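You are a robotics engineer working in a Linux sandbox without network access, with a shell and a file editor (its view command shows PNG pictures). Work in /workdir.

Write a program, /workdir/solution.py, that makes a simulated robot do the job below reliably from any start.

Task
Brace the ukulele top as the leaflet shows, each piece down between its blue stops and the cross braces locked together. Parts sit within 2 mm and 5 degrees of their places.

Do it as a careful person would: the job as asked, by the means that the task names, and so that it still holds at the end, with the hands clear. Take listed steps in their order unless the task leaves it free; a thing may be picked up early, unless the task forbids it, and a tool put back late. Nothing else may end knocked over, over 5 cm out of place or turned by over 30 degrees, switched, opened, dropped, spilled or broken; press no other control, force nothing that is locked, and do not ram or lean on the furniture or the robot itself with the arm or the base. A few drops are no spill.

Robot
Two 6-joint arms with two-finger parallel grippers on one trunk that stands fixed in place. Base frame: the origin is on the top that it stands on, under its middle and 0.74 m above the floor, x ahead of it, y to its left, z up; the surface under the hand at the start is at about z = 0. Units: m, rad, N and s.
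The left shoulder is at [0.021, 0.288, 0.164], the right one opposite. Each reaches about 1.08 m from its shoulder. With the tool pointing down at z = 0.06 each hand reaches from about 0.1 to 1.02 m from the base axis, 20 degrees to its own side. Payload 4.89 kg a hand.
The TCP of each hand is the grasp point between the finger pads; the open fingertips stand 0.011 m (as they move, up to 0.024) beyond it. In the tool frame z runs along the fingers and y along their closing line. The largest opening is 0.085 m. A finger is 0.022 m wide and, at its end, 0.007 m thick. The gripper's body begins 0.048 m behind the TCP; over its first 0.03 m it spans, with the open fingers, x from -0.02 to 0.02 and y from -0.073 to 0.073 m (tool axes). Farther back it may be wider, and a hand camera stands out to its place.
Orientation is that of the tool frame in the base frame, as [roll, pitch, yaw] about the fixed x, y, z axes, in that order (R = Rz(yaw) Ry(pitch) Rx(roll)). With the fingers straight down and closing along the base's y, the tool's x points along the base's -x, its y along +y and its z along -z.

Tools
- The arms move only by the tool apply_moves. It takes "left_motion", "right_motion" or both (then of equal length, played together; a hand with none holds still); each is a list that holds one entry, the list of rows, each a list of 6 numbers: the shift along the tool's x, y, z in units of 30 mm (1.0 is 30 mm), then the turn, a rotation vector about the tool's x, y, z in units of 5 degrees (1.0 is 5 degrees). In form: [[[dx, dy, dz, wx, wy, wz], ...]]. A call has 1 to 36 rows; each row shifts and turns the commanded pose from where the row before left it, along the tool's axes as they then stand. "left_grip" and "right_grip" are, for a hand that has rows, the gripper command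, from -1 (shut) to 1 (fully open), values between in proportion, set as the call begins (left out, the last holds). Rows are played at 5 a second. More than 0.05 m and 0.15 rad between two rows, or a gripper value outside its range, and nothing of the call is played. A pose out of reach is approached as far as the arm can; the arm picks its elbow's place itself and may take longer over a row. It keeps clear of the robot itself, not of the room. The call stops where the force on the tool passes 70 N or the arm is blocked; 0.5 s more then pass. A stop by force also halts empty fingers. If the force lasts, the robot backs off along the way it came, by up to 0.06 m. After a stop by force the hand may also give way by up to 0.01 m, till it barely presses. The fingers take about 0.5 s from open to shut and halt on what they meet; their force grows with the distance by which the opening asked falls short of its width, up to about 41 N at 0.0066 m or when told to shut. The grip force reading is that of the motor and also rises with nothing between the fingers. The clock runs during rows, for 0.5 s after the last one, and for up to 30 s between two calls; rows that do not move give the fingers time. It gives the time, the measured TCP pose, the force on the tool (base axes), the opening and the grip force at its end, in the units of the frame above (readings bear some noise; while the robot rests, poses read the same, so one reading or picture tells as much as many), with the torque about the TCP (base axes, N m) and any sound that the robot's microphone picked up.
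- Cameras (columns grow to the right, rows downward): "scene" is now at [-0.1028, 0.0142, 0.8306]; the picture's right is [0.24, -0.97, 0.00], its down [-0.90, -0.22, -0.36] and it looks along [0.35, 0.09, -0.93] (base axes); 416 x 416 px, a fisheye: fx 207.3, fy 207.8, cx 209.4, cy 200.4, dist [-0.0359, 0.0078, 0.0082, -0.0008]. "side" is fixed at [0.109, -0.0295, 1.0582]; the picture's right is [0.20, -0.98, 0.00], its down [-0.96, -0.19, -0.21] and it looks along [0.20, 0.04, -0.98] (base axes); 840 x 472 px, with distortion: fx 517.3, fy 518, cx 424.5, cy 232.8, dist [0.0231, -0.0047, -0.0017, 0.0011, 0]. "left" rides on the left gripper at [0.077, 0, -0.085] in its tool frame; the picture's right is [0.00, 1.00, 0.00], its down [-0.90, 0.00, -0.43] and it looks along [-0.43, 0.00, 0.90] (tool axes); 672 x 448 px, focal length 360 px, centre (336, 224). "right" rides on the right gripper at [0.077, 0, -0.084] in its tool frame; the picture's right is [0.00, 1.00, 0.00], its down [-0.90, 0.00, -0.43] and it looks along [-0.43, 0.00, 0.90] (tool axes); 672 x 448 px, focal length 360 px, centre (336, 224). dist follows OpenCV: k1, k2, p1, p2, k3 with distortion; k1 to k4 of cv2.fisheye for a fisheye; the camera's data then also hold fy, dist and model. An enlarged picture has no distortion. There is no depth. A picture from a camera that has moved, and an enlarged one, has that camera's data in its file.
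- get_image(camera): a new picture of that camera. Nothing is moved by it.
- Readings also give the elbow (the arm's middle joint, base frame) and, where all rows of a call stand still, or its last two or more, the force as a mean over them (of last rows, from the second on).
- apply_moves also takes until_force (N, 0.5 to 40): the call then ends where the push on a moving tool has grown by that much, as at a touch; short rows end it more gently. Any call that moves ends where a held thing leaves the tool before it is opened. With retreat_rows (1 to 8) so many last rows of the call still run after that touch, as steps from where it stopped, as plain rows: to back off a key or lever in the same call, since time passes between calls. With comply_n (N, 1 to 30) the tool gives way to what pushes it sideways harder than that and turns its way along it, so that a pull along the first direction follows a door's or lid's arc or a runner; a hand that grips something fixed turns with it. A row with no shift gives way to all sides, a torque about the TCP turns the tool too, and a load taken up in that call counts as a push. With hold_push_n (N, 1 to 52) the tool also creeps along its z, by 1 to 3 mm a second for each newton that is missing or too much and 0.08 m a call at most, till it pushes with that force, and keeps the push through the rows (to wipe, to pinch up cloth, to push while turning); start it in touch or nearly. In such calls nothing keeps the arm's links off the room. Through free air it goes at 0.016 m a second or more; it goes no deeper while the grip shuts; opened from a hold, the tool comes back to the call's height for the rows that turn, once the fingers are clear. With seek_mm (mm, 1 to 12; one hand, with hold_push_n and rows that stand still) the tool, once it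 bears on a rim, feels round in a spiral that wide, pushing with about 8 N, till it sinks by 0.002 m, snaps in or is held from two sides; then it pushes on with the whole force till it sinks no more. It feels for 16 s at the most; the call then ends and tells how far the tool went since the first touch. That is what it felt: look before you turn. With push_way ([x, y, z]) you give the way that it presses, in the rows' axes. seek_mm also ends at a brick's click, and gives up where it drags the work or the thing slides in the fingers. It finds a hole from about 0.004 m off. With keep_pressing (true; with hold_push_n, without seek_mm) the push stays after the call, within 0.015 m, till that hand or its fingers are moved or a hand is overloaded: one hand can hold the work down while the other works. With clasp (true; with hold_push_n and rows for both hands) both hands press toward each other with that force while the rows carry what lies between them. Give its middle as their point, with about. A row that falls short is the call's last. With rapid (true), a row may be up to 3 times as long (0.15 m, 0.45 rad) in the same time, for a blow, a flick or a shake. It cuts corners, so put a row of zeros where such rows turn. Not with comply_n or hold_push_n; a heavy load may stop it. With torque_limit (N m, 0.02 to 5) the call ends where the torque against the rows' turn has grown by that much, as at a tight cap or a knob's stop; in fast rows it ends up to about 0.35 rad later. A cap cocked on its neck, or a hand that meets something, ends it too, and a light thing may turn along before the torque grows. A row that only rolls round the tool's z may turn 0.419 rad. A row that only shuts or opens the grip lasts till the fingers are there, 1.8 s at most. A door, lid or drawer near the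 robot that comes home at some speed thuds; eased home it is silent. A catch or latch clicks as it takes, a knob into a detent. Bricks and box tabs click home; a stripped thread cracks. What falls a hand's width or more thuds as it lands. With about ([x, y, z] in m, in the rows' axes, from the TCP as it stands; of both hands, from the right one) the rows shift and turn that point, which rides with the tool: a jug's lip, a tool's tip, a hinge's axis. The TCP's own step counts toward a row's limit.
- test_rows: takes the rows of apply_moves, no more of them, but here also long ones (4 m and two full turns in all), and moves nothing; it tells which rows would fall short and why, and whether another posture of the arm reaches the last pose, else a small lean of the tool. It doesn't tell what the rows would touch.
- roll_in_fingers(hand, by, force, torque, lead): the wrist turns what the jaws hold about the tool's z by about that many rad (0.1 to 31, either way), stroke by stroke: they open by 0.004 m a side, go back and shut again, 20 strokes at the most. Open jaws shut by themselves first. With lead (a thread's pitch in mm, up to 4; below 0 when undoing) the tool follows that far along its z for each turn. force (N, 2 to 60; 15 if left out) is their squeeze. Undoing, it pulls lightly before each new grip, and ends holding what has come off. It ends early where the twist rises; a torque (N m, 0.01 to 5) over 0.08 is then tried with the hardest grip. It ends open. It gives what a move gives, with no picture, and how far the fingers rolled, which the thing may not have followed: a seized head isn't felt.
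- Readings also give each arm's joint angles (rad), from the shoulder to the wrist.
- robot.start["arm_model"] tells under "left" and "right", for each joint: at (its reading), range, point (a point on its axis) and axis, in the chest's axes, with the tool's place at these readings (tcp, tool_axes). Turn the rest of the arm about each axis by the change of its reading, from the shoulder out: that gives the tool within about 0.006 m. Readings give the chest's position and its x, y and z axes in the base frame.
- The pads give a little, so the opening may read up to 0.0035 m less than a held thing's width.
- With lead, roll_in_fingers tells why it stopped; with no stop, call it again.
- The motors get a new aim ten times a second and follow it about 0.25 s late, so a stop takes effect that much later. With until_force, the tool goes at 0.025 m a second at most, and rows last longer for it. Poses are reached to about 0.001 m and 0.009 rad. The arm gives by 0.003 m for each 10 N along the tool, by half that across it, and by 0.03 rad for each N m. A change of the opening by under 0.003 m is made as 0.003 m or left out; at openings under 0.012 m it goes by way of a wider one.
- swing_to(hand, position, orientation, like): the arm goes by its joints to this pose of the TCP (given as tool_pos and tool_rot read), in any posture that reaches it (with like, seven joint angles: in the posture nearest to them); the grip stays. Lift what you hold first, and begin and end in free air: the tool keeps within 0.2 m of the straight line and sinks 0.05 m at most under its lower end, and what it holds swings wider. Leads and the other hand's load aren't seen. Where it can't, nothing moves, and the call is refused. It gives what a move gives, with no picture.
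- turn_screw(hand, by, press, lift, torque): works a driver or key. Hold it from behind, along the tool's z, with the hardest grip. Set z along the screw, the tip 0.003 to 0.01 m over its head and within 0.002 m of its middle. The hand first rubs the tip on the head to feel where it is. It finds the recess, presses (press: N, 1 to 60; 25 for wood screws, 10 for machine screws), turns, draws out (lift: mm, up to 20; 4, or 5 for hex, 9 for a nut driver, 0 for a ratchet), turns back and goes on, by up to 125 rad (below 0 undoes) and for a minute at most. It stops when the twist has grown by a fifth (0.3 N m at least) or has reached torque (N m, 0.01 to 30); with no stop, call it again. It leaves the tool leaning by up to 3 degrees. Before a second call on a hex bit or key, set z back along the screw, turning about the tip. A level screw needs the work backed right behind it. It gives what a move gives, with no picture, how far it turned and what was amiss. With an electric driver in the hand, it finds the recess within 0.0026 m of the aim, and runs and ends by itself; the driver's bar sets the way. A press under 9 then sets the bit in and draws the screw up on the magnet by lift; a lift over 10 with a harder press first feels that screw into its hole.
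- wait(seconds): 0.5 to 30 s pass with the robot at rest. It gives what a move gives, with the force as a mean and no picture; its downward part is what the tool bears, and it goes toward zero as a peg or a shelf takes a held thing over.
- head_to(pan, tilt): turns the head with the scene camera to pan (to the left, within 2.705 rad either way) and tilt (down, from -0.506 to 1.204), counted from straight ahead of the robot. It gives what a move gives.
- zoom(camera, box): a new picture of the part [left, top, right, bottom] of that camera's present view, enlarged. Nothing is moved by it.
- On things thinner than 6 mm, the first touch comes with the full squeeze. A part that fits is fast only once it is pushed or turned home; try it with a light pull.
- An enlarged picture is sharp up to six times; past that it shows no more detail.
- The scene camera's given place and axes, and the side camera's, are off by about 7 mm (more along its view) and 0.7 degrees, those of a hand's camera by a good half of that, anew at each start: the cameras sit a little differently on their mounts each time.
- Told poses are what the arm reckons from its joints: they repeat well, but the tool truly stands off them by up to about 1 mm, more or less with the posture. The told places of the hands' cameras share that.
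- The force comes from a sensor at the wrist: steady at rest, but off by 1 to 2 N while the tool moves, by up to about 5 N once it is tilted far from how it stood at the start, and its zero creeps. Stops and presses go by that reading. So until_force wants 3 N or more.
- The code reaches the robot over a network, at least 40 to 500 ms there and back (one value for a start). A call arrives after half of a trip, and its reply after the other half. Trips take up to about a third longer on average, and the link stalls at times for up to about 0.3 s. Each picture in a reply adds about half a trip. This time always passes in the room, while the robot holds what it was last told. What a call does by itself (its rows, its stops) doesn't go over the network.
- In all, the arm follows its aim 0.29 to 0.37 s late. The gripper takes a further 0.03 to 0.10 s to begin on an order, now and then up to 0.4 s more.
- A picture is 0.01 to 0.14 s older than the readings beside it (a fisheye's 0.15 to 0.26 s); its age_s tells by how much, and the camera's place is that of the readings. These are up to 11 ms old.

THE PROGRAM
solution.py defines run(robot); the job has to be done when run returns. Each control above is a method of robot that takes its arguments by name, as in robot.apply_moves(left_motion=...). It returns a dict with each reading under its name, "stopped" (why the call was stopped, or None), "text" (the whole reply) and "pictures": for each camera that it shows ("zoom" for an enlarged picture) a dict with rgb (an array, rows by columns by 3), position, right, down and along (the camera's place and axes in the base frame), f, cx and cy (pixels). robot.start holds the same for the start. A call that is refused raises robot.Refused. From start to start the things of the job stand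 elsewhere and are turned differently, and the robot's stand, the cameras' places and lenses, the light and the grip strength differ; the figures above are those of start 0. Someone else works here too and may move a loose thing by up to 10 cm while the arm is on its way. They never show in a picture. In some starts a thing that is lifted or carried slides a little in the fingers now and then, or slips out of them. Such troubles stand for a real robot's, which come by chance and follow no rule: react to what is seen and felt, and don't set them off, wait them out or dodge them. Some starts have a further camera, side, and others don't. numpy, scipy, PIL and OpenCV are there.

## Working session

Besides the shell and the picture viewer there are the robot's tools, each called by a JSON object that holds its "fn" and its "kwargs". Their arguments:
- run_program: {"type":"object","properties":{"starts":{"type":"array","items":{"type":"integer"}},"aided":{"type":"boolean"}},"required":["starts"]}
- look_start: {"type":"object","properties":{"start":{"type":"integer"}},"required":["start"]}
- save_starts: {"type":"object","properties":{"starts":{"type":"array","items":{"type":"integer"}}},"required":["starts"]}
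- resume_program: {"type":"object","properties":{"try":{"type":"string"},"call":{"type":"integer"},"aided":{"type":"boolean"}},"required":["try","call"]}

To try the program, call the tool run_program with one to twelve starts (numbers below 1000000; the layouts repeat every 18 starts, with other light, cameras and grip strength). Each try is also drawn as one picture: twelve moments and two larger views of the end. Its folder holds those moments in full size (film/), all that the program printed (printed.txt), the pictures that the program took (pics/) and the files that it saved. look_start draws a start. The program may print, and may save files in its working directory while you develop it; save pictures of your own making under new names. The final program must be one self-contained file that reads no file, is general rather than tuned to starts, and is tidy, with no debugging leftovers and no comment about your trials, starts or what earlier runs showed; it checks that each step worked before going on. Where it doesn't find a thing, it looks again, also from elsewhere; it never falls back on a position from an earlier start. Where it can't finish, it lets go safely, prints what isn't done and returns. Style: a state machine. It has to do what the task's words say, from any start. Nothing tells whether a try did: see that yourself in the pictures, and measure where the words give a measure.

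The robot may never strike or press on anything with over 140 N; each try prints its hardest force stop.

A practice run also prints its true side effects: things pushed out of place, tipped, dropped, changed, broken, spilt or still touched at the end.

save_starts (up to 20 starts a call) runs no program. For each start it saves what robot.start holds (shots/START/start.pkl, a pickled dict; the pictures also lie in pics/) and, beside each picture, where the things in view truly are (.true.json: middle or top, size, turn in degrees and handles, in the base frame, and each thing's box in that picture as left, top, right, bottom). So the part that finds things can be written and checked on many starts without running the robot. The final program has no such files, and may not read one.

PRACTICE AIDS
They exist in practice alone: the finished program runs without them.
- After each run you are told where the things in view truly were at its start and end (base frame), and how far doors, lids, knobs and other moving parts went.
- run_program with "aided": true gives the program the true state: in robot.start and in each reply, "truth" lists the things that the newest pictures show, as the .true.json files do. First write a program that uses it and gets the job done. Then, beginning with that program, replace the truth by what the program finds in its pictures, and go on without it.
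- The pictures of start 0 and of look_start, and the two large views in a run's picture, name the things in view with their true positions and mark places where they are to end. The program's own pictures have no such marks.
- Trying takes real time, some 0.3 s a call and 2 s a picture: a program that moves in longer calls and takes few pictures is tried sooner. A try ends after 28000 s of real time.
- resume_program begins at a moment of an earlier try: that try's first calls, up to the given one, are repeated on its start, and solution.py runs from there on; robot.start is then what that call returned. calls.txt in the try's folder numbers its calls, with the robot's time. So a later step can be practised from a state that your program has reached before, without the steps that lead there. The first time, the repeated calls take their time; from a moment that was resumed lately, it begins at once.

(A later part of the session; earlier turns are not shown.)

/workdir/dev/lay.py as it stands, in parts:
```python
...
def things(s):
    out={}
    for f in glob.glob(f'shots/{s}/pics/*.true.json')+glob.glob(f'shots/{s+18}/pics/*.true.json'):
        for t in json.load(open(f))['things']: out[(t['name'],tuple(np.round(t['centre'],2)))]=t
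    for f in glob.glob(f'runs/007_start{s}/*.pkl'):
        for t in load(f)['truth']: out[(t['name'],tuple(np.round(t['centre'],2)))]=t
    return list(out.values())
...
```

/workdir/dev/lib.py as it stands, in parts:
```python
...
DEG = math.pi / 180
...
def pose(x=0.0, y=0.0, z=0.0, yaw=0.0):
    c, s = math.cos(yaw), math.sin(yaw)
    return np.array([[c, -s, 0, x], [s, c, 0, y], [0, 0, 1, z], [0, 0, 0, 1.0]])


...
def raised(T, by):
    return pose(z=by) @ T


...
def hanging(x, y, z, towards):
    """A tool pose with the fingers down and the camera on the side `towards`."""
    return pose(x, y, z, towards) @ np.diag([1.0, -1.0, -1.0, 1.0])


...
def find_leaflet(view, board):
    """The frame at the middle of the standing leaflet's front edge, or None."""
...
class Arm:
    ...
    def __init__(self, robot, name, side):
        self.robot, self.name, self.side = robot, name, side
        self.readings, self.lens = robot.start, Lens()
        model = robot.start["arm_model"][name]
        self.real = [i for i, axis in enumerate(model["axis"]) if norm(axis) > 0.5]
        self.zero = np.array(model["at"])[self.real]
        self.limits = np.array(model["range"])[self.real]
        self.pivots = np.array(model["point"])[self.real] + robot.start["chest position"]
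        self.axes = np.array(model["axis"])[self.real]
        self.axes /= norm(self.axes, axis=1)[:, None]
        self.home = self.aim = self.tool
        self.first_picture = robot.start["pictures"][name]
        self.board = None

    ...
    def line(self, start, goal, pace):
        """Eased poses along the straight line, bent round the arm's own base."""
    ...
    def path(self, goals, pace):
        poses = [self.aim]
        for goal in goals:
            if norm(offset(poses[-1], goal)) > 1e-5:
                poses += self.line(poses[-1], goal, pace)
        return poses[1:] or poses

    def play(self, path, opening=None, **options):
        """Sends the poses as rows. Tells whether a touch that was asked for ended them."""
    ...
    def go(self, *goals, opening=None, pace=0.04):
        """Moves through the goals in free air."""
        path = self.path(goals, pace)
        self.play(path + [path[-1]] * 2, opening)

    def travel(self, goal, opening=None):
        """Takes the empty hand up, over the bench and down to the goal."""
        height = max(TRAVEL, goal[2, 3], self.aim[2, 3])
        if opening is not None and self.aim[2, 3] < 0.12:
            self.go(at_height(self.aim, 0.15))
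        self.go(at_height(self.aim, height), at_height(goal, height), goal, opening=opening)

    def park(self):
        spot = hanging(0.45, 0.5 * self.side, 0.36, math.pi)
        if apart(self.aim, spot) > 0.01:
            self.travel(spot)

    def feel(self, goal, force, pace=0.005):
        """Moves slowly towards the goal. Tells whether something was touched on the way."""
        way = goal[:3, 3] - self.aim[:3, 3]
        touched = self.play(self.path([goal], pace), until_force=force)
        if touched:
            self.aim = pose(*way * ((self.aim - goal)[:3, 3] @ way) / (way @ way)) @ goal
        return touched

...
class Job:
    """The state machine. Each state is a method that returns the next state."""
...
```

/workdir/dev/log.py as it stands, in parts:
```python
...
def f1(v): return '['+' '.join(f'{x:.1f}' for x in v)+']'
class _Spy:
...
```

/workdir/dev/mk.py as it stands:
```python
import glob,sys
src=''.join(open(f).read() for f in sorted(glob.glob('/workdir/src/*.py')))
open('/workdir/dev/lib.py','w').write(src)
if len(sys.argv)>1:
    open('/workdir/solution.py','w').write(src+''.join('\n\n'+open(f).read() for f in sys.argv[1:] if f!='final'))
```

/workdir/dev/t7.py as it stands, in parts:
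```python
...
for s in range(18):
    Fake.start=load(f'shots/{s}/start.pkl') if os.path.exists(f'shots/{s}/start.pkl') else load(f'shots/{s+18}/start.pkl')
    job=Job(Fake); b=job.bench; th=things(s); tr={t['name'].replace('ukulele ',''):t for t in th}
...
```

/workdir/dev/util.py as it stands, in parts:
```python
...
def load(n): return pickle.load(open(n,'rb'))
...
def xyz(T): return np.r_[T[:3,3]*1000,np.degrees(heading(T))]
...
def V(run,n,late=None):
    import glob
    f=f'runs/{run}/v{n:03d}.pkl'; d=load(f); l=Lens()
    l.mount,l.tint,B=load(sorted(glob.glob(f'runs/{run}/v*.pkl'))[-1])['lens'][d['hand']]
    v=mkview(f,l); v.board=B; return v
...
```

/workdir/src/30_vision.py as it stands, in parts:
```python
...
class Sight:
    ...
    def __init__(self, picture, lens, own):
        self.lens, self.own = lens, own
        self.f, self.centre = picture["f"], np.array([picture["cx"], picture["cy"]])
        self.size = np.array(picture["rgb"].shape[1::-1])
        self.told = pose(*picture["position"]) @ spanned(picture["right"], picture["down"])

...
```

```bash
cd /workdir && awk '/== pick bridge/,/== choose lower/' runs/015_start1/log.txt | cut -c1-150 | head -60; awk '/== pick upper/,/== choose straight/' runs/015_start1/log.txt | cut -c1-150 | head -90
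```

```text
== pick bridge plate t90 call25 cpu17
  #26 t97 l [351.2 385.6 123.2 -72.0] e[0.1 -0.2 0.6 0.2 -0.2 -0.3] F[0.3 -0.8 1.0] M[1.2 0.4 0.1] w35.5 g0 
  #27 pic v012 left
    fit rosewood [0.8 -1.7 -0.0 -0.0 0.0 0.0] 1.00
  #28 t99 l [352.7 386.4 67.3 -72.0] e[0.6 -0.1 0.3 0.1 -0.2 -0.3] F[0.4 -0.3 0.9] M[0.4 0.7 0.2] w35.5 g0 
  #29 t102 l [352.8 386.7 33.9 -72.0] e[0.3 -0.3 -0.1 0.2 -0.2 -0.3] F[0.0 0.3 1.1] M[-0.5 0.0 0.0] w35.5 g0 
  #30 t103 l [352.8 386.7 34.0 -72.0] e[0.3 -0.3 -0.2 0.2 -0.2 -0.3] F[0.0 0.1 1.5] M[-0.1 0.0 0.0] w24.0 g38 
  #31 pic v013 left
    fit rosewood [-0.0 0.2 0.4 -0.0 0.2 0.3] 1.00
== seat bridge plate t103 call31 cpu17
  #32 t109 l [368.6 41.1 70.9 -179.2] e[-1.4 -0.5 0.3 -0.1 0.2 -0.3] F[0.1 -0.1 0.0] M[0.3 0.3 0.0] w24.0 g38 
  #33 pic v014 left | bridg ([0.369, 0.041, 0.049], -180.0, 0)
    fit rosewood [-0.5 -0.3 -0.2 -0.0 0.3 -0.2] 0.96
    fit stop [0.0 -0.2 0.4 0.0 -0.0 0.0] 1.00
   goal [366.5 41.9 46.0 -179.8]^180 nudge [0.0 0.0] held [-1.0 -0.1 0.5 -0.0 0.5 0.0]
  #34 t112 l [367.7 41.6 59.0 -179.6] e[-1.2 -0.3 0.0 -0.0 -0.3 -0.2] F[0.4 0.3 0.6] M[-0.3 0.5 0.0] w24.0 g38 
  #35 t115 l [366.8 41.7 58.8 -179.6] e[-1.5 -0.5 0.2 -0.0 -0.3 -0.2] F[0.0 -0.1 0.8] M[0.3 -0.1 0.1] w24.0 g37 
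  #36 t117 l [366.7 41.8 59.0 -179.6] e[-1.8 -0.6 0.0 -0.0 -0.3 -0.2] F[0.1 0.6 0.5] M[-0.9 0.1 0.1] w24.0 g38 
  #37 t120 l [366.6 41.8 59.1 -179.6] e[-2.0 -0.7 -0.1 -0.0 -0.3 -0.2] F[-0.2 0.1 0.4] M[0.1 -0.2 0.0] w24.0 g38 
  #38 t123 l [366.4 41.8 45.3 -179.6] e[-1.8 -0.7 -6.3 -0.0 -0.3 -0.2] F[0.1 0.3 1.2] M[-0.1 0.4 0.1] w24.0 g38 row 13 (left hand): the force on the t
   touch True [0.1 -0.1 0.7 -0.0 -0.3 -0.2]
  #39 t126 l [366.5 41.9 45.1 -179.7] e[-1.9 -0.6 0.2 0.2 -0.1 -0.0] F[0.0 -1.3 10.3] M[-0.1 0.3 0.1] w24.0 g38 
  #40 t127 l [366.4 42.0 45.2 -179.7] e[0.1 0.1 2.7 -0.1 -0.1 0.0] F[2.3 -0.1 3.3] M[-0.1 -0.4 0.0] w24.0 g37 
   pushed [0.1 0.1 0.8 0.1 -0.2 -0.0]
  #41 t129 l [366.5 41.9 45.2 -179.7] e[-0.1 -0.1 0.0 -0.1 0.1 -0.1] F[-0.3 0.1 0.5] M[-0.1 -0.3 0.2] w31.9 g0 
  #42 t131 l [366.1 42.7 114.8 -179.7] e[0.1 0.6 0.4 -0.1 0.1 -0.1] F[0.7 0.3 0.1] M[-0.4 1.0 -0.1] w31.9 g0 
== check bridge plate t131 call42 cpu17
  #43 pic v015 left | bridg ([0.368, 0.042, 0.023], -180.0, 0)
    fit stop [-0.1 -0.1 0.1 0.0 0.0 0.0] 1.00
    fit rosewood [-0.7 -0.1 0.0 -0.0 -0.0 0.2] 1.00
  #44 t134 l [366.8 42.2 57.1 -179.7] e[0.7 0.4 0.5 -0.1 0.4 -0.1] F[0.3 0.1 1.1] M[-0.1 0.6 0.2] w0.0 g31 
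  #45 t136 l [367.2 42.2 49.1 -179.7] e[0.3 0.4 -4.5 -0.0 0.4 -0.1] F[0.0 0.0 1.5] M[0.0 0.2 0.1] w0.0 g28 row 9 (left hand): the force on the tool ch
   press True -0.49
  #46 t138 l [367.0 41.9 73.7 -179.7] e[0.5 0.1 0.4 -0.1 0.4 -0.1] F[0.1 0.1 0.2] M[0.0 0.0 0.0] w0.0 g30 
== choose bridge plate t138 call46 cpu17
== study lower cross brace t138 call46 cpu17
  #47 t144 l [449.8 501.1 360.0 -179.7] e[0.2 1.1 0.0 -0.0 0.4 -0.3] F[-0.3 0.1 0.8] M[-0.1 -0.5 0.0] w0.0 g30 
  #48 t148 r [353.2 -323.8 330.0 -175.7] e[0.9 0.1 0.0 0.2 -0.0 -0.0] F[-0.7 0.7 -0.2] M[-1.0 -1.0 0.2] w85.2 g0 
  #49 pic v016 right
  #50 t152 r [321.0 95.2 329.6 -175.7] e[1.9 0.3 0.4 0.2 -0.0 -0.0] F[-0.1 0.1 -0.3] M[-0.3 -0.3 0.0] w85.2 g0 
  #51 pic v017 right
   measure lower cross brace ([379.1 -111.6 0.0 4.2]^0 0.98)
   notch lower cross brace [379.1 -111.6 0.0 4.2]^0 1.00
   notch lower cross brace [379.1 -111.6 0.0 4.2]^0 1.00
   notch lower cross brace [379.1 -111.6 0.0 -175.8]^0 0.18
   notch upper cross brace [379.1 -111.6 0.0 4.2]^0 0.38
   notch upper cross brace [379.1 -111.6 0.0 -175.8]^0 0.36
== decide lower cross brace t152 call51 cpu18
   plan (0.54 right [18.0 0.0 27.0 0.0]^180 8.00 right [18.0 0.0 27.0 0.0]^180 None [16.3 16.3 0.0 45.0]^0)
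== pick lower cross brace t152 call51 cpu18
  #53 t161 r [395.9 -109.7 116.4 4.4] e[-1.1 -0.7 0.6 -0.0 0.0 -0.1] F[-0.1 0.5 0.3] M[-0.8 -0.1 0.1] w19.9 g0 
  #54 pic v018 right
    fit spruce [-1.2 0.8 0.0 0.0 0.0 -0.0] 1.00
  #55 t163 r [394.4 -109.1 69.5 4.4] e[-1.4 -0.6 0.5 -0.0 0.0 -0.1] F[0.1 0.0 -0.3] M[0.0 0.1 0.2] w19.9 g0 
  #56 t166 r [394.7 -109.3 26.9 4.4] e[-1.1 -0.3 0.1 -0.0 -0.1 -0.1] F[-0.5 0.2 -0.7] M[-0.3 -0.7 0.1] w19.9 g0 
  #57 t168 r [394.7 -109.3 26.8 4.4] e[-1.1 -0.3 0.2 -0.0 -0.1 -0.1] F[-0.8 0.2 -0.7] M[-0.2 -1.2 0.1] w7.9 g38 
  #58 pic v019 right | lower ([0.379, -0.111, 0.008], 4.0, 1)
    fit spruce [0.1 -1.0 0.0 -0.0 -0.0 0.4] 1.00
== seat lower cross brace t168 call58 cpu18
  #59 t173 r [392.9 88.1 72.6 -44.8] e[-1.6 0.9 -0.1 0.2 0.1 -0.2] F[-1.1 0.3 -0.7] M[-0.5 -1.8 0.0] w7.9 g38 
== pick upper cross brace t228 call82 cpu19
  #84 t243 r [348.3 -165.1 118.3 10.1] e[0.1 1.4 -1.3 -0.3 -0.4 -0.2] F[-0.2 0.4 -0.4] M[-0.6 -0.2 0.1] w19.9 g0 
  #85 pic v024 right
    fit spruce [0.5 -0.1 0.0 -0.0 0.0 0.0] 1.00
  #86 t245 r [348.9 -164.7 71.4 10.1] e[0.3 1.1 -1.4 -0.3 -0.4 -0.2] F[-0.7 0.5 -0.7] M[-0.8 -1.0 0.1] w19.9 g0 
  #87 t248 r [348.4 -164.7 28.6 10.1] e[-0.2 1.0 -1.6 -0.3 -0.4 -0.2] F[-0.5 0.1 -0.2] M[-0.2 -0.7 0.1] w19.9 g0 
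  #88 t250 r [348.3 -164.7 28.5 10.1] e[-0.3 1.0 -1.5 -0.3 -0.4 -0.2] F[-0.5 0.0 -0.4] M[-0.1 -0.7 0.1] w7.9 g38 
  #89 pic v025 right
    fit spruce [0.4 -0.9 0.1 -0.0 -0.0 0.4] 1.00
== seat upper cross brace t250 call89 cpu19
  #90 t256 r [337.8 87.9 83.1 -134.8] e[1.1 -0.5 0.2 -0.2 0.6 -0.3] F[-0.8 0.4 -0.9] M[-0.7 -1.3 0.1] w7.9 g38 
  #91 pic v026 right | upper ([0.35, 0.1, 0.063], -135.0, 1)
    fit spruce [-0.8 0.8 -2.9 -0.0 0.6 0.1] 1.00
    fit stop [0.3 0.4 -0.2 -0.0 -0.0 0.0] 1.00
   goal [338.3 87.7 46.8 -135.0]^180 nudge [0.0 0.0] held [-0.2 -0.1 -1.4 -0.0 0.6 0.4]
  #92 t259 r [337.9 86.5 69.5 -134.8] e[1.1 -0.5 -0.7 -0.2 0.6 -0.2] F[-1.1 1.0 -0.3] M[-1.4 -1.5 0.2] w7.9 g38 
  #93 t262 r [339.0 87.6 69.4 -134.8] e[1.0 -0.8 -0.6 -0.2 0.6 -0.2] F[-0.8 0.4 -0.5] M[-0.7 -1.1 0.0] w7.9 g38 
  #94 t264 r [339.0 87.6 69.3 -134.8] e[0.9 -1.1 -0.5 -0.2 0.6 -0.2] F[-0.6 0.9 -1.1] M[-1.2 -0.9 0.1] w7.9 g38 
  #95 t267 r [338.5 87.6 69.0 -134.8] e[1.1 -1.1 -0.2 -0.2 0.6 -0.2] F[-0.4 0.8 -0.2] M[-1.2 -0.6 0.1] w7.9 g38 
  #96 t270 r [338.4 87.8 57.0 -134.8] e[1.0 -0.9 -17.2 -0.2 0.6 -0.2] F[-0.4 0.8 1.2] M[-0.6 -0.8 0.1] w7.9 g38 row 12 (right hand): the force on the 
   touch True [-0.1 0.0 -10.2 -0.2 0.6 -0.2]
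  #97 t273 r [338.5 87.8 80.6 -134.8] e[0.9 -0.9 0.2 -0.2 0.6 -0.2] F[-0.8 0.7 -1.4] M[-1.0 -1.1 -0.1] w7.9 g38 
  #98 pic v027 right | lower ([0.384, 0.099, 0.029], -45.0, 0) | upper ([0.351, 0.1, 0.06], -135.0, 1)
    fit spruce [-0.3 0.4 1.3 -0.2 -0.3 0.1] 1.00
    fit stop [-0.1 0.6 -0.2 -0.0 -0.0 0.1] 1.00
   goal [338.3 87.1 47.9 -134.9]^180 nudge [0.6 0.0] held [-0.5 0.2 -0.0 -0.2 0.4 0.5]
  #99 t275 r [338.1 85.8 69.8 -134.8] e[1.0 -0.8 0.1 -0.2 0.6 -0.1] F[-0.6 0.3 -0.9] M[-0.4 -0.9 0.0] w7.9 g38 
  #100 t278 r [338.5 87.1 69.7 -134.8] e[1.2 -0.9 0.2 -0.2 0.6 -0.1] F[-0.3 0.8 -0.5] M[-1.2 -0.5 0.1] w7.9 g38 
  #101 t281 r [339.1 87.3 56.8 -134.8] e[0.6 -1.1 -15.9 -0.2 0.4 -0.1] F[-0.8 0.6 1.0] M[0.2 -1.3 0.2] w7.9 g38 row 14 (right hand): the force on the 
   touch True [-0.7 -0.5 -8.9 -0.2 0.4 -0.1]
  #102 t284 r [338.8 87.2 81.3 -134.8] e[0.9 -1.0 0.6 -0.2 0.3 -0.1] F[-0.2 0.7 -1.6] M[-1.1 -0.2 -0.2] w7.9 g38 
  #103 pic v028 right | upper ([0.351, 0.099, 0.061], -135.0, 1)
    fit spruce [0.3 -0.0 2.1 0.1 -0.3 -0.0] 1.00
    fit stop [0.3 0.4 -0.1 -0.0 -0.0 0.0] 0.96
   goal [339.0 87.9 49.8 -134.9]^180 nudge [-0.6 0.0] held [-0.0 0.3 2.0 -0.1 0.1 0.4]
  #104 t286 r [338.8 86.3 71.3 -134.8] e[1.3 -0.9 0.5 -0.2 0.3 -0.1] F[-0.5 0.3 -0.4] M[-0.6 -0.8 0.1] w7.9 g38 
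  #105 t289 r [339.0 88.2 71.9 -134.8] e[1.2 -0.5 -0.1 -0.2 0.3 -0.1] F[-0.4 0.6 -0.4] M[-0.9 -0.5 0.0] w7.9 g38 
  #106 t292 r [339.9 88.0 71.8 -134.8] e[0.6 -0.8 -0.0 -0.2 0.3 -0.1] F[-1.1 0.6 -0.5] M[-0.9 -1.5 0.0] w7.9 g38 
  #107 t295 r [339.7 87.1 71.4 -134.8] e[0.8 -1.6 0.4 -0.2 0.3 -0.1] F[0.0 0.2 -0.1] M[-0.3 0.0 0.1] w7.9 g37 
  #108 t298 r [338.7 88.5 71.3 -134.8] e[0.8 -0.7 0.5 -0.2 0.3 -0.1] F[-0.9 0.6 -0.8] M[-0.9 -1.3 0.0] w7.9 g38 
  #109 t300 r [339.6 87.4 72.1 -134.8] e[0.8 -1.2 -0.3 -0.2 0.3 -0.1] F[-0.8 0.5 -0.3] M[-0.7 -1.1 0.1] w7.9 g39 
  #110 t305 r [339.8 87.8 48.9 -134.8] e[0.4 -1.0 -6.1 0.1 -0.0 -0.1] F[-1.4 0.4 0.9] M[0.2 -2.0 -0.1] w7.9 g38 row 20 (right hand): the force on the 
   touch True [-0.5 -0.6 0.9 0.1 -0.0 -0.1]
  #111 t307 r [339.7 87.7 48.5 -134.9] e[0.6 -1.0 0.4 0.0 0.1 -0.1] F[-0.4 -0.5 12.5] M[-1.0 -0.6 0.0] w7.9 g37 
  #112 t308 r [338.8 87.1 48.6 -134.9] e[1.1 0.2 3.4 0.0 0.0 0.0] F[-1.4 -0.4 3.3] M[-0.4 -1.0 0.0] w7.9 g38 
   pushed [0.7 -0.4 1.2 0.0 0.1 -0.1]
  #113 t310 r [339.0 87.1 47.2 -134.9] e[-0.1 -0.1 1.4 -0.4 0.3 0.1] F[-0.7 0.2 -0.5] M[-0.3 -1.0 0.0] w16.1 g0 
  #114 t312 r [339.3 87.2 116.8 -134.9] e[-0.3 -0.3 1.8 -0.1 0.6 0.0] F[-0.4 1.1 -0.6] M[-1.7 -0.6 -0.2] w16.1 g0 
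== check upper cross brace t312 call114 cpu20
  #115 pic v029 right | lower ([0.384, 0.1, 0.029], -45.0, 0) | upper ([0.352, 0.099, 0.029], -135.0, 0)
    fit stop [0.2 0.4 -0.1 -0.0 -0.0 0.0] 0.97
    fit spruce [0.5 0.3 -0.0 -0.0 0.0 0.1] 0.95
  #116 t315 r [378.5 128.1 66.8 -134.9] e[-0.1 0.4 1.7 -0.1 0.7 0.0] F[-0.8 0.2 -0.3] M[-0.4 -1.2 0.0] w0.0 g30 
  #117 t318 r [378.6 128.0 59.8 -134.9] e[-0.1 0.3 -4.3 -0.1 0.7 0.0] F[-0.9 0.6 0.6] M[-1.0 -1.1 0.2] w0.0 g31 row 8 (right hand): the force on the t
   press True -0.71
  #118 t320 r [379.1 127.8 84.6 -134.9] e[-0.3 -0.2 0.2 -0.1 0.7 0.0] F[-0.8 0.8 -1.1] M[-1.3 -1.1 -0.1] w0.0 g30 
  #119 t322 r [323.7 73.3 69.4 -134.9] e[-0.1 -0.2 -0.8 -0.2 0.4 0.1] F[-1.3 0.5 -0.1] M[-0.8 -1.9 0.0] w0.0 g30 
  #120 t325 r [323.9 73.5 59.9 -134.9] e[-0.4 -0.2 -4.3 -0.2 0.4 0.1] F[-1.0 0.3 0.8] M[-0.5 -1.2 0.1] w0.0 g31 row 9 (right hand): the force on the t
   press True -0.65
  #121 t326 r [323.6 73.2 84.3 -134.9] e[-0.0 -0.2 0.6 -0.2 0.5 0.1] F[-0.9 0.5 -1.4] M[-0.8 -1.4 -0.1] w0.0 g30 
== choose upper cross brace t326 call121 cpu20
== study straight brace t326 call121 cpu20
  #122 t332 r [332.8 -228.0 330.8 -82.3] e[-0.9 -1.6 -0.8 -0.2 0.2 -0.2] F[0.0 0.6 -1.0] M[-1.0 0.1 0.0] w0.0 g31 
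  #123 pic v030 right
  #124 t336 r [740.7 -173.3 324.7 -83.3] e[-1.9 6.8 5.3 2.6 0.2 0.8] F[-40.7 -6.1 -8.4] M[2.0 -22.1 -5.8] w0.0 g30 
  #125 pic v031 right
   measure straight brace ([533.9 -159.4 0.0 97.4]^0 1.00)
== decide straight brace t336 call125 cpu21
   plan (1.08 right [0.0 0.0 27.0 0.0]^180 8.00 right [0.0 0.0 27.0 0.0]^180 None [-102.0 0.0 0.0 -90.0]^0)
== pick straight brace t336 call125 cpu22
  #127 t345 r [534.5 -159.0 116.1 97.7] e[0.3 0.6 0.9 0.3 -0.0 -0.3] F[-1.1 0.2 -0.3] M[-0.3 -1.6 0.1] w19.9 g0 
  #128 pic v032 right
    fit spruce [-2.0 -0.3 -0.0 0.0 -0.0 -0.0] 1.00
  #129 t348 r [535.1 -161.3 67.7 97.7] e[-0.0 0.6 1.3 0.3 -0.0 -0.3] F[-0.9 0.8 -0.9] M[-1.1 -1.2 0.1] w19.9 g0 
  #130 t350 r [534.9 -161.2 26.1 97.7] e[0.1 0.4 0.9 0.3 -0.0 -0.3] F[-0.7 0.7 -0.1] M[-1.0 -1.0 0.1] w19.9 g0 
  #131 t352 r [534.9 -161.2 26.1 97.7] e[0.1 0.4 0.9 0.3 -0.0 -0.3] F[-1.1 0.3 0.1] M[-0.7 -1.5 0.1] w7.9 g38 
  #132 pic v033 right
    fit spruce [-0.2 -0.2 -0.1 -0.0 -0.1 0.6] 1.00
== seat straight brace t352 call132 cpu22
  #133 t360 r [367.3 218.3 70.2 -179.8] e[0.7 -0.6 1.5 0.1 0.3 -0.0] F[-0.8 0.1 0.1] M[-0.2 -1.2 0.1] w7.9 g38 
  #134 pic v034 right | strai ([0.368, 0.218, 0.052], -180.0, 1)
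    fit spruce [-0.3 0.9 0.2 -0.1 -0.3 0.1] 1.00
    fit stop [0.1 -0.5 -0.1 -0.0 0.0 -0.0] 0.99
   goal [367.1 217.9 46.9 -179.8]^180 nudge [0.0 0.0] held [-0.5 0.7 -0.8 -0.1 -0.4 0.7]
  #135 t362 r [366.5 217.9 58.9 -179.8] e[0.6 0.0 1.0 0.1 0.3 0.0] F[-0.6 0.2 -0.4] M[-0.3 -0.9 0.1] w7.9 g38 
  #136 t365 r [366.6 217.9 59.2 -179.8] e[1.1 -0.0 0.7 0.1 0.3 0.0] F[-0.7 0.1 0.1] M[-0.2 -0.9 0.1] w7.9 g38 
  #137 t368 r [367.6 217.6 59.1 -179.8] e[0.7 -0.4 0.8 0.1 0.3 0.0] F[-0.8 0.7 -0.9] M[-1.1 -1.1 0.0] w7.9 g38 
  #138 t370 r [367.1 217.9 59.0 -179.8] e[0.8 -0.4 0.9 0.1 0.3 0.0] F[-0.6 0.3 -0.8] M[-0.5 -0.8 0.0] w7.9 g38 
  #139 t374 r [367.1 218.0 46.4 -179.8] e[0.8 -0.3 -6.5 0.1 -0.1 0.0] F[-1.0 1.1 -0.1] M[-1.8 -1.3 0.1] w7.9 g38 row 13 (right hand): the force on the
   touch True [-0.0 0.1 0.5 0.1 -0.1 0.0]
```

```bash
cd /workdir && cat dev/pk2png.py; ls shots shots/1 shots/1/pics; ls runs/015_start1 | head -20; ls runs/015_start1/film; grep -n -i "force\|side effect\|touched" runs/015_start1/printed.txt | head; python3 dev/pk2png.py view/a.png 2 0.8 runs/015_start1/v030.pkl runs/015_start1/v031.pkl runs/015_start1/v003.pkl runs/015_start1/v004.pkl
```

```text
import sys, pickle, cv2, numpy as np
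out=sys.argv[1]; cols=int(sys.argv[2]); sc=float(sys.argv[3]); fs=sys.argv[4:]
ims=[cv2.resize(pickle.load(open(f,'rb'))['pic']['rgb'][...,::-1],None,fx=sc,fy=sc,interpolation=cv2.INTER_AREA) for f in fs]
while len(ims)%cols: ims.append(np.zeros_like(ims[0]))
cv2.imwrite(out,np.vstack([np.hstack(ims[j:j+cols]) for j in range(0,len(ims),cols)]))
shots:
0
1
10
1000
1001
1002
1003
11
12
13
14
15
16
17
18
19
2
20
21
22
23
3
36
37
38
39
4
40
41
5
5004
5005
6
7
70006
70007
8
9

shots/1:
pics
start.pkl

shots/1/pics:
000_left.json
000_left.png
000_left.true.json
000_right.json
000_right.png
000_right.true.json
000_scene.json
000_scene.png
000_scene.true.json
000_side.json
000_side.png
000_side.true.json
calls.txt
film
film.png
log.txt
pics
printed.txt
solution.py
v001.pkl
v002.pkl
v003.pkl
v004.pkl
v005.pkl
v006.pkl
v007.pkl
v008.pkl
v009.pkl
v010.pkl
v011.pkl
v012.pkl
v013.pkl
00_0s.png
01_29s.png
02_67s.png
03_97s.png
04_126s.png
05_173s.png
06_224s.png
07_281s.png
08_360s.png
09_431s.png
10_538s.png
11_650s.png
```

View /workdir/view/a.png

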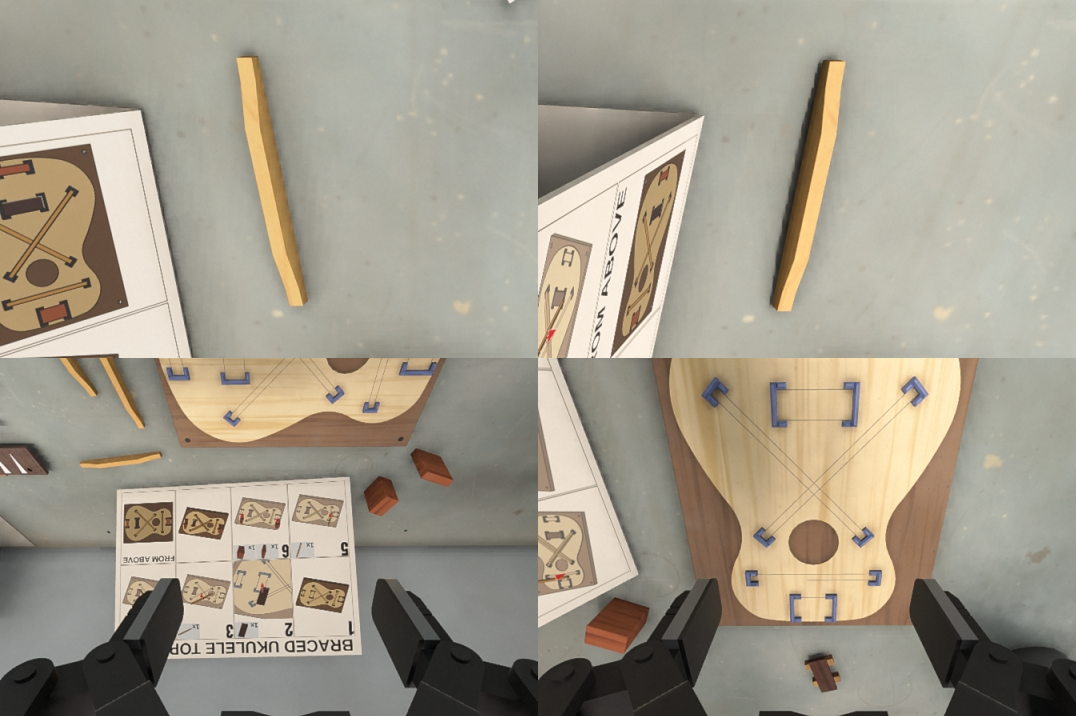

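```bash
cd /workdir && cat > dev/q6.py <<'EOF'
from lay import *
v=V('015_start1',3)
e=v.eye
for u in ((100,236),(560,236)):
    d=e[:3,:3]@np.r_[(np.array(u)-v.centre)/v.f,1]; print(e[:3,3]-d*e[2,3]/d[2])
print(xyz(find_leaflet(v,v.board)),xyz(v.board))
ims=[]
for s in range(18):
    f=f'shots/{s}/start.pkl' if os.path.exists(f'shots/{s}/start.pkl') else f'shots/{s+18}/start.pkl'
    st=load(f); pic=st['pictures']['scene']
    th=things(s); leaf=min([t for t in th if t['name']=='leaflet'],key=lambda t:abs(t['centre'][1]))
    # plan view from the fisheye
    X,Y=np.meshgrid(np.arange(1.0,0.4,-0.003),np.arange(0.6,-0.6,-0.003),indexing='ij')
    P=np.stack([X,Y,0*X],-1).reshape(-1,3)-pic['position']; D=P@np.array([pic['right'],pic['down'],pic['along']]).T
    K=np.array([[pic['f'],0,pic['cx']],[0,pic['fy'],pic['cy']],[0,0,1.]])
    uv,_=cv2.fisheye.projectPoints(D[None],np.zeros(3),np.zeros(3),K,np.array(pic['dist']))
    im=cv2.remap(pic['rgb'][...,::-1].copy(),np.float32(uv.reshape(*X.shape,2)),None,cv2.INTER_CUBIC)
    for x in (0.7,0.8,0.9): cv2.line(im,(0,int((1-x)/.003)),(25,int((1-x)/.003)),(0,0,255),1)
    cv2.putText(im,f"{s} {leaf['centre'][0]:.3f} {leaf['yaw']}",(120,20),0,.6,(0,255,255),2); ims.append(im)
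cv2.imwrite('view/a.png',np.vstack([np.hstack(ims[i:i+3]) for i in range(0,18,3)]))
EOF
python3 dev/q6.py
```

```text
[ 0.79 -0.37  0.  ]
[0.81 0.51 0.  ]
[590.1  15.2   0.    3. ] [367.48 116.69  20.73 -90.43]
```

View /workdir/view/a.png

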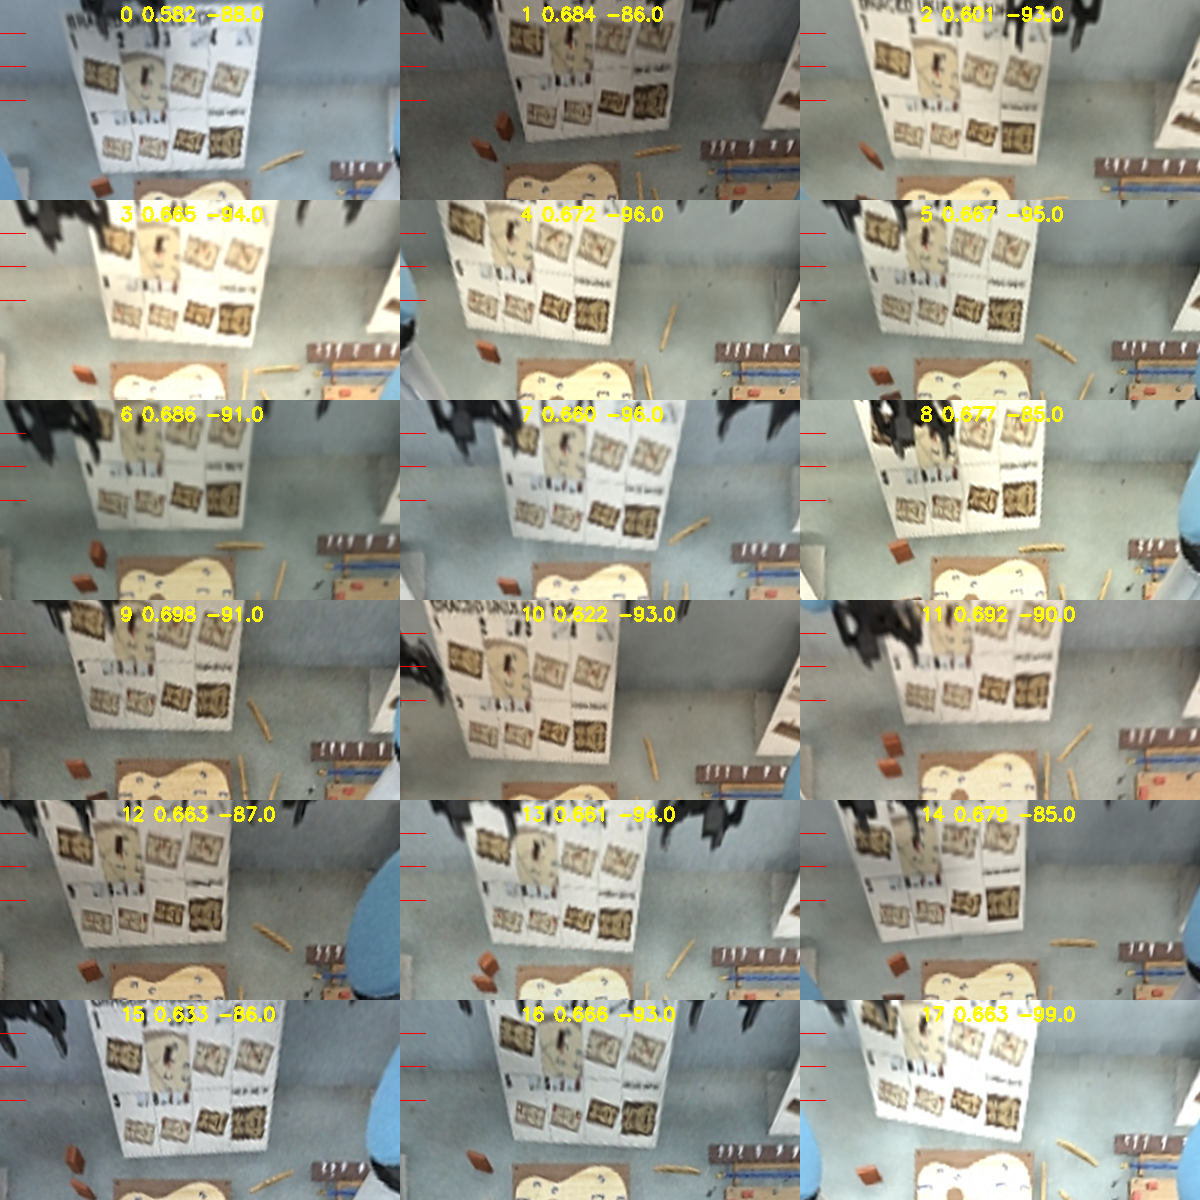

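```bash
cd /workdir && cat > dev/x6.py <<'EOF'
def run(robot):
    robot = _Spy(robot); job = Job(robot); robot.last = robot.start
    R, L = job.arms; L.park()
    R.travel(hanging(0.34, 0.087, 0.13, -135 * DEG), 0.0)
    rng = np.random.default_rng(0); out = {}
    def uni(a, b, n): return [pose(*(b - a)[:3, 3] * (i + 1) / n) @ a for i in range(n)]
    def bob4(aim): R.go(raised(aim, 0.004), aim, pace=0.004)
    def bob8u(aim): R.play(uni(R.aim, raised(aim, 0.008), 2) + uni(raised(aim, 0.008), aim, 2) + [aim] * 2)
    def bob8s(aim): R.play(uni(R.aim, raised(aim, 0.006), 2) + [raised(aim, 0.006)] + uni(raised(aim, 0.006), aim, 6) + [aim] * 2)
    def side(aim): R.play([pose(0.004, 0.004, 0.004) @ aim] * 3 + [raised(aim, 0.004)] * 3 + [aim] * 3)
    def jump(aim): R.play([raised(aim, 0.004)] * 3 + [aim] * 3)
    for f in (bob4, bob8u, bob8s, side, jump):
        rows = []
        for i in range(14):
            d = np.r_[rng.normal(0, 0.0007, 2), 0]
            f(pose(*d) @ R.aim); e1 = (R.tool - R.aim)[:3, 3]
            top = R.aim
            if i % 2:
                R.feel(raised(top, -0.014), 4, 0.0015); e2 = (R.tool - R.aim)[:3, 3]
                R.go(top, pace=0.005)
            else: e2 = e1 * np.nan
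            rows.append(np.r_[d[:2], e1, e2] * 1000)
        rows = np.array(rows); out[f.__name__] = rows
        print(f.__name__, 'mean', f1(rows[:, 2:5].mean(0)), 'sd', rows[:, 2:5].std(0), 'after descent', f1(np.nanmean(rows[:, 5:], 0)), np.nanstd(rows[:, 5:], 0), 'change', np.nanstd(rows[:, 5:] - rows[:, 2:5], 0))
    _pk.dump(out, open('out.pkl', 'wb'))
EOF
python3 dev/mk.py dev/log.py dev/x6.py
```

```text
(no output)
```

{"fn": "run_program", "kwargs": {"starts": [1]}}

```text
start 1: the program ran to its end; ended at 364 s after 142 calls; force stops 0; side effects: none; picture: runs/016_start1/film.png
truly, at the start (base frame, m): lower cross brace middle [0.379, -0.112, 0.008], turned 5.0 degrees; upper cross brace middle [0.332, -0.168, 0.008], turned 10.0 degrees; straight brace middle [0.535, -0.162, 0.008], turned 98.0 degrees; bridge plate middle [0.353, 0.387, 0.012], turned -73.0 degrees; ukulele neck block middle [0.602, 0.281, 0.026], turned -23.0 degrees; ukulele end block middle [0.533, 0.339, 0.029], turned -110.0 degrees; leaflet middle [0.684, 0.02, 0.133], turned -86.0 degrees; wing nut middle [0.418, -0.29, 0.009], turned -54.0 degrees; wing nut middle [0.368, -0.29, 0.009], turned -66.0 degrees; bridge plate rest middle [0.353, 0.387, 0.005], turned -73.0 degrees; wing nut middle [0.318, -0.29, 0.009], turned -78.0 degrees; wing nut middle [0.268, -0.29, 0.009], turned -90.0 degrees
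truly, at the end (base frame, m): lower cross brace middle [0.379, -0.112, 0.008], turned 5.0 degrees; upper cross brace middle [0.332, -0.168, 0.008], turned 10.0 degrees; straight brace middle [0.535, -0.162, 0.008], turned 98.0 degrees; bridge plate middle [0.353, 0.387, 0.012], turned -73.0 degrees; ukulele neck block middle [0.602, 0.281, 0.026], turned -23.0 degrees; ukulele end block middle [0.533, 0.339, 0.029], turned -110.0 degrees; bridge plate rest middle [0.353, 0.387, 0.005], turned -73.0 degrees; leaflet middle [0.684, 0.02, 0.133], turned -86.0 degrees; wing nut middle [0.318, -0.29, 0.009], turned -78.0 degrees; wing nut middle [0.368, -0.29, 0.009], turned -66.0 degrees; scrap tray middle [0.253, 0.57, 0.015], turned -90.0 degrees; wing nut middle [0.268, -0.29, 0.009], turned -90.0 degrees; wing nut middle [0.418, -0.29, 0.009], turned -54.0 degrees; leaflet middle [0.447, 0.82, 0.133], turned -90.0 degrees
bob4 mean [0.1 0.8 0.5] sd [0.4  0.38 0.35] after descent [0.1 0.6 0.5] [0.41 0.34 0.25] change [0.12 0.26 0.28]
bob8u mean [0.1 1.1 1.1] sd [0.28 0.3  0.37] after descent [0.2 1.1 1.1] [0.22 0.4  0.21] change [0.22 0.21 0.47]
bob8s mean [0.2 1.3 2.0] sd [0.27 0.23 0.26] after descent [0.4 1.2 2.0] [0.28 0.22 0.42] change [0.16 0.33 0.56]
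side mean [0.0 1.0 2.2] sd [0.34 0.19 0.2 ] after descent [-0.0 1.2 2.7] [0.37 0.22 0.36] change [0.41 0.17 0.33]
jump mean [-0.2 0.7 3.2] sd [0.24 0.22 0.36] after descent [-0.2 0.8 3.3] [0.3  0.28 0.36] change [0.14 0.3  0.29]
```

```bash
cd /workdir && python3 -c "
import pickle,numpy as np
np.set_printoptions(suppress=True,precision=2,linewidth=200)
o=pickle.load(open('runs/016_start1/out.pkl','rb'))
for k,r in o.items():
    print(k); print(r[:,2:5].T.round(1)); print(r[1::2,5:].T.round(1))
"; grep -c . runs/016_start1/log.txt; cat dev/x5.py | head -40
```

```text
bob4
[[ 0.  -0.2 -0.7 -0.3  0.3 -0.2 -0.   0.1  0.7  0.6  0.   0.6  0.4  0.6]
 [ 0.3  0.3  0.3  0.6  0.8  1.1  1.1  0.9  1.2  0.6  0.9  0.7  1.6  1.1]
 [ 0.   0.3  0.1  0.2  0.7  0.9  0.3  0.1  0.4  0.8  1.   1.1  0.2  0.5]]
[[-0.  -0.3 -0.4  0.1  0.5  0.5  0.7]
 [ 0.1  0.3  0.5  1.2  0.6  0.6  0.9]
 [ 0.3  0.   0.7  0.6  0.4  0.8  0.6]]
bob8u
[[ 0.1 -0.1  0.1  0.2 -0.5  0.8  0.6  0.1  0.1  0.   0.2 -0.1  0.3  0. ]
 [ 0.7  1.1  0.9  0.8  0.9  1.   0.7  1.2  1.6  0.7  0.9  1.3  1.6  1.4]
 [ 0.5  0.3  1.2  1.3  1.1  1.4  0.9  1.   0.9  0.7  1.3  1.6  1.3  1.5]]
[[-0.1  0.1  0.5  0.   0.4 -0.1  0.3]
 [ 1.1  0.8  0.6  1.3  0.6  1.5  1.7]
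 [ 1.1  0.8  0.9  1.2  1.2  1.5  1.2]]
bob8s
[[ 0.1 -0.4  0.  -0.1  0.   0.1  0.6  0.5  0.6  0.1 -0.   0.1  0.3  0.4]
 [ 1.   1.6  1.   1.1  1.4  1.4  1.   1.4  1.3  1.1  1.7  1.1  1.5  1.2]
 [ 1.8  1.7  1.9  1.5  2.   2.1  2.   2.5  2.   1.9  2.   1.8  2.5  1.9]]
[[-0.1  0.   0.3  0.5  0.3  0.6  0.8]
 [ 0.8  1.   1.4  1.3  1.2  1.4  1.4]
 [ 1.6  1.9  1.6  1.7  2.3  2.6  2.6]]
side
[[ 0.1  0.5  0.3 -0.5  0.3  0.3  0.2 -0.   0.1  0.1  0.  -0.5  0.1 -0.7]
 [ 1.2  1.2  0.8  1.1  1.2  0.9  1.   1.1  1.4  0.7  1.1  0.9  0.7  0.8]
 [ 2.4  2.1  2.   2.5  2.   2.2  2.2  2.2  2.   2.1  2.3  2.5  2.4  2.6]]
[[-0.2  0.2  0.3 -0.1  0.5 -0.3 -0.6]
 [ 1.6  1.   1.   1.5  1.   1.1  1.1]
 [ 2.   2.5  2.8  2.4  3.   3.1  2.9]]
jump
[[-0.6  0.1  0.1 -0.3  0.1  0.1 -0.  -0.   0.1 -0.4 -0.4 -0.2 -0.  -0.5]
 [ 0.7  0.9  0.7  0.7  0.9  0.6  1.   0.9  0.5  0.2  0.6  0.7  0.6  1.1]
 [ 2.9  3.   3.1  3.2  2.8  2.9  2.5  3.   3.2  3.5  3.6  3.4  3.5  3.9]]
[[ 0.1 -0.3  0.3  0.2 -0.3 -0.4 -0.6]
 [ 0.3  0.9  0.7  1.2  0.6  0.8  1.2]
 [ 2.8  3.3  3.1  3.1  3.3  4.   3.6]]
142
def run(robot):
    robot = _Spy(robot); L, R = _resume(robot)
    def test(a, *goals):
        path = [a.tool]
        for g in goals: path += a.line(path[-1], g, 0.02)
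        rows = [(offset(p, q) / ([0.03] * 3 + [5 * DEG] * 3)).tolist() for p, q in zip(path, path[1:])]
        return robot.r.test_rows(**{a.name + '_motion': [rows]})['text'][:200]
    G = hanging(0.018, 0, 0.008 + 0.0242, 0)
    H = pose(0.33, -0.2, 0.11, math.pi) @ twist(rx=-math.pi / 4)
    A = H @ G
    log('reach', R.reaches(A), R.solve(A))
    R.go(raised(R.aim, 0.08), A, pace=0.03)
    H = R.tool @ inverse(G)
    lie = pose(0, 0, 0.008) @ twist(rx=math.pi / 2)
    def B(dx, hd=math.pi): return H @ lie @ hanging(dx, 0, -0.002 + tip(0.016), hd)
    log('reachL', [(L.reaches(B(-0.03, h)), L.solve(B(-0.03, h))) for h in (0, math.pi)])
    pre = B(-0.03) @ pose(z=-0.08)
    L.go(hanging(0.36, 0.0, 0.36, 0), opening=0.03)
    L.go(pre); L.look()
    for dx in (-0.045, -0.03, -0.02, -0.01, 0.0, 0.018): log(dx, test(L, B(dx) @ pose(z=-0.08), B(dx)))
    L.feel(B(-0.03), 6); L.grip(0); L.look(); R.look()
    R.grip(0.024); R.go(R.aim @ pose(z=-0.08)); L.look()
```

```bash
cd /workdir && python3 -c "
import pickle,numpy as np,cv2
np.set_printoptions(suppress=True,precision=2,linewidth=200)
o=pickle.load(open('runs/016_start1/out.pkl','rb'))
r=np.vstack(list(o.values()))
last=np.where(np.isnan(r[:,5:7]),r[:,2:4],r[:,2:4])
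D=r[1:,:2]+r[1:,2:4]-last[:-1]
im=np.full((600,1200,3),255,np.uint8)
for k in range(-3,4):
    for o_ in (300,900):
        cv2.line(im,(o_+k*100,0),(o_+k*100,600),(200,200,200)); 
    cv2.line(im,(0,300+k*100),(1200,300+k*100),(200,200,200))
for i,(d,c) in enumerate(zip(D,r[1:,:2])):
    col=(0,0,255) if i%2==0 else (255,0,0)
    cv2.circle(im,(int(300+d[0]*100),int(300-d[1]*100)),4,col,-1)
    cv2.circle(im,(int(900+c[0]*100),int(300+-d[0]*100)),4,col,-1);cv2.circle(im,(int(900+c[1]*100),int(300+-d[1]*100)),4,col,1)
cv2.imwrite('view/a.png',im)
"
```

```text
(no output)
```

View /workdir/view/a.png

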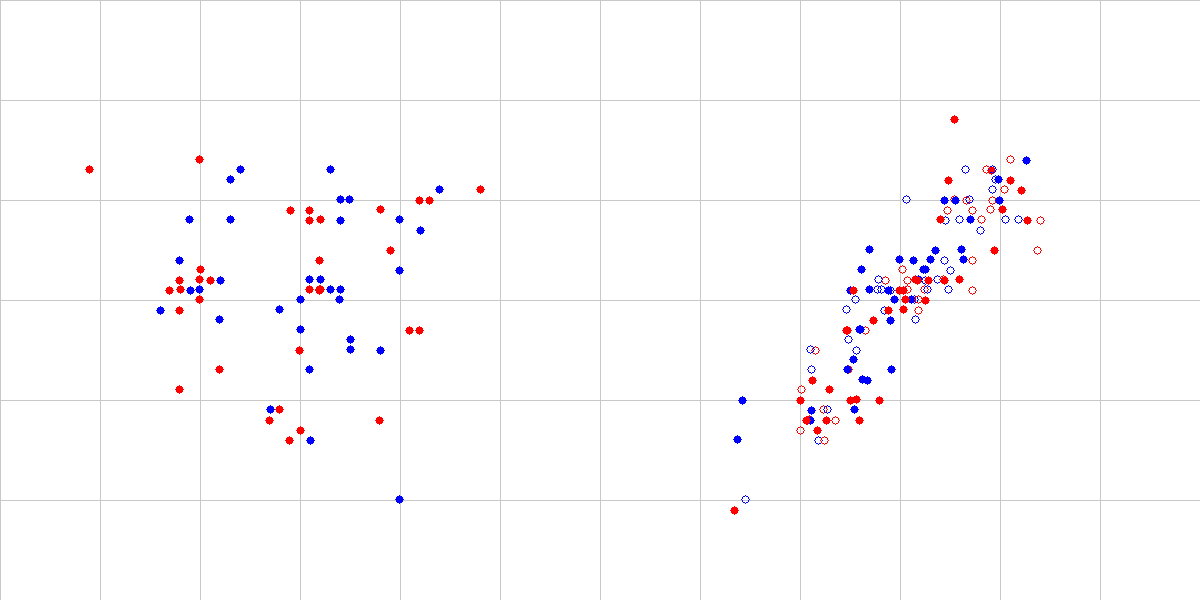

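```bash
cd /workdir && python3 dev/pk2png.py view/a.png 2 0.9 runs/015_start1/v025.pkl runs/015_start1/v027.pkl runs/015_start1/v021.pkl runs/015_start1/v029.pkl
```

```text
(no output)
```

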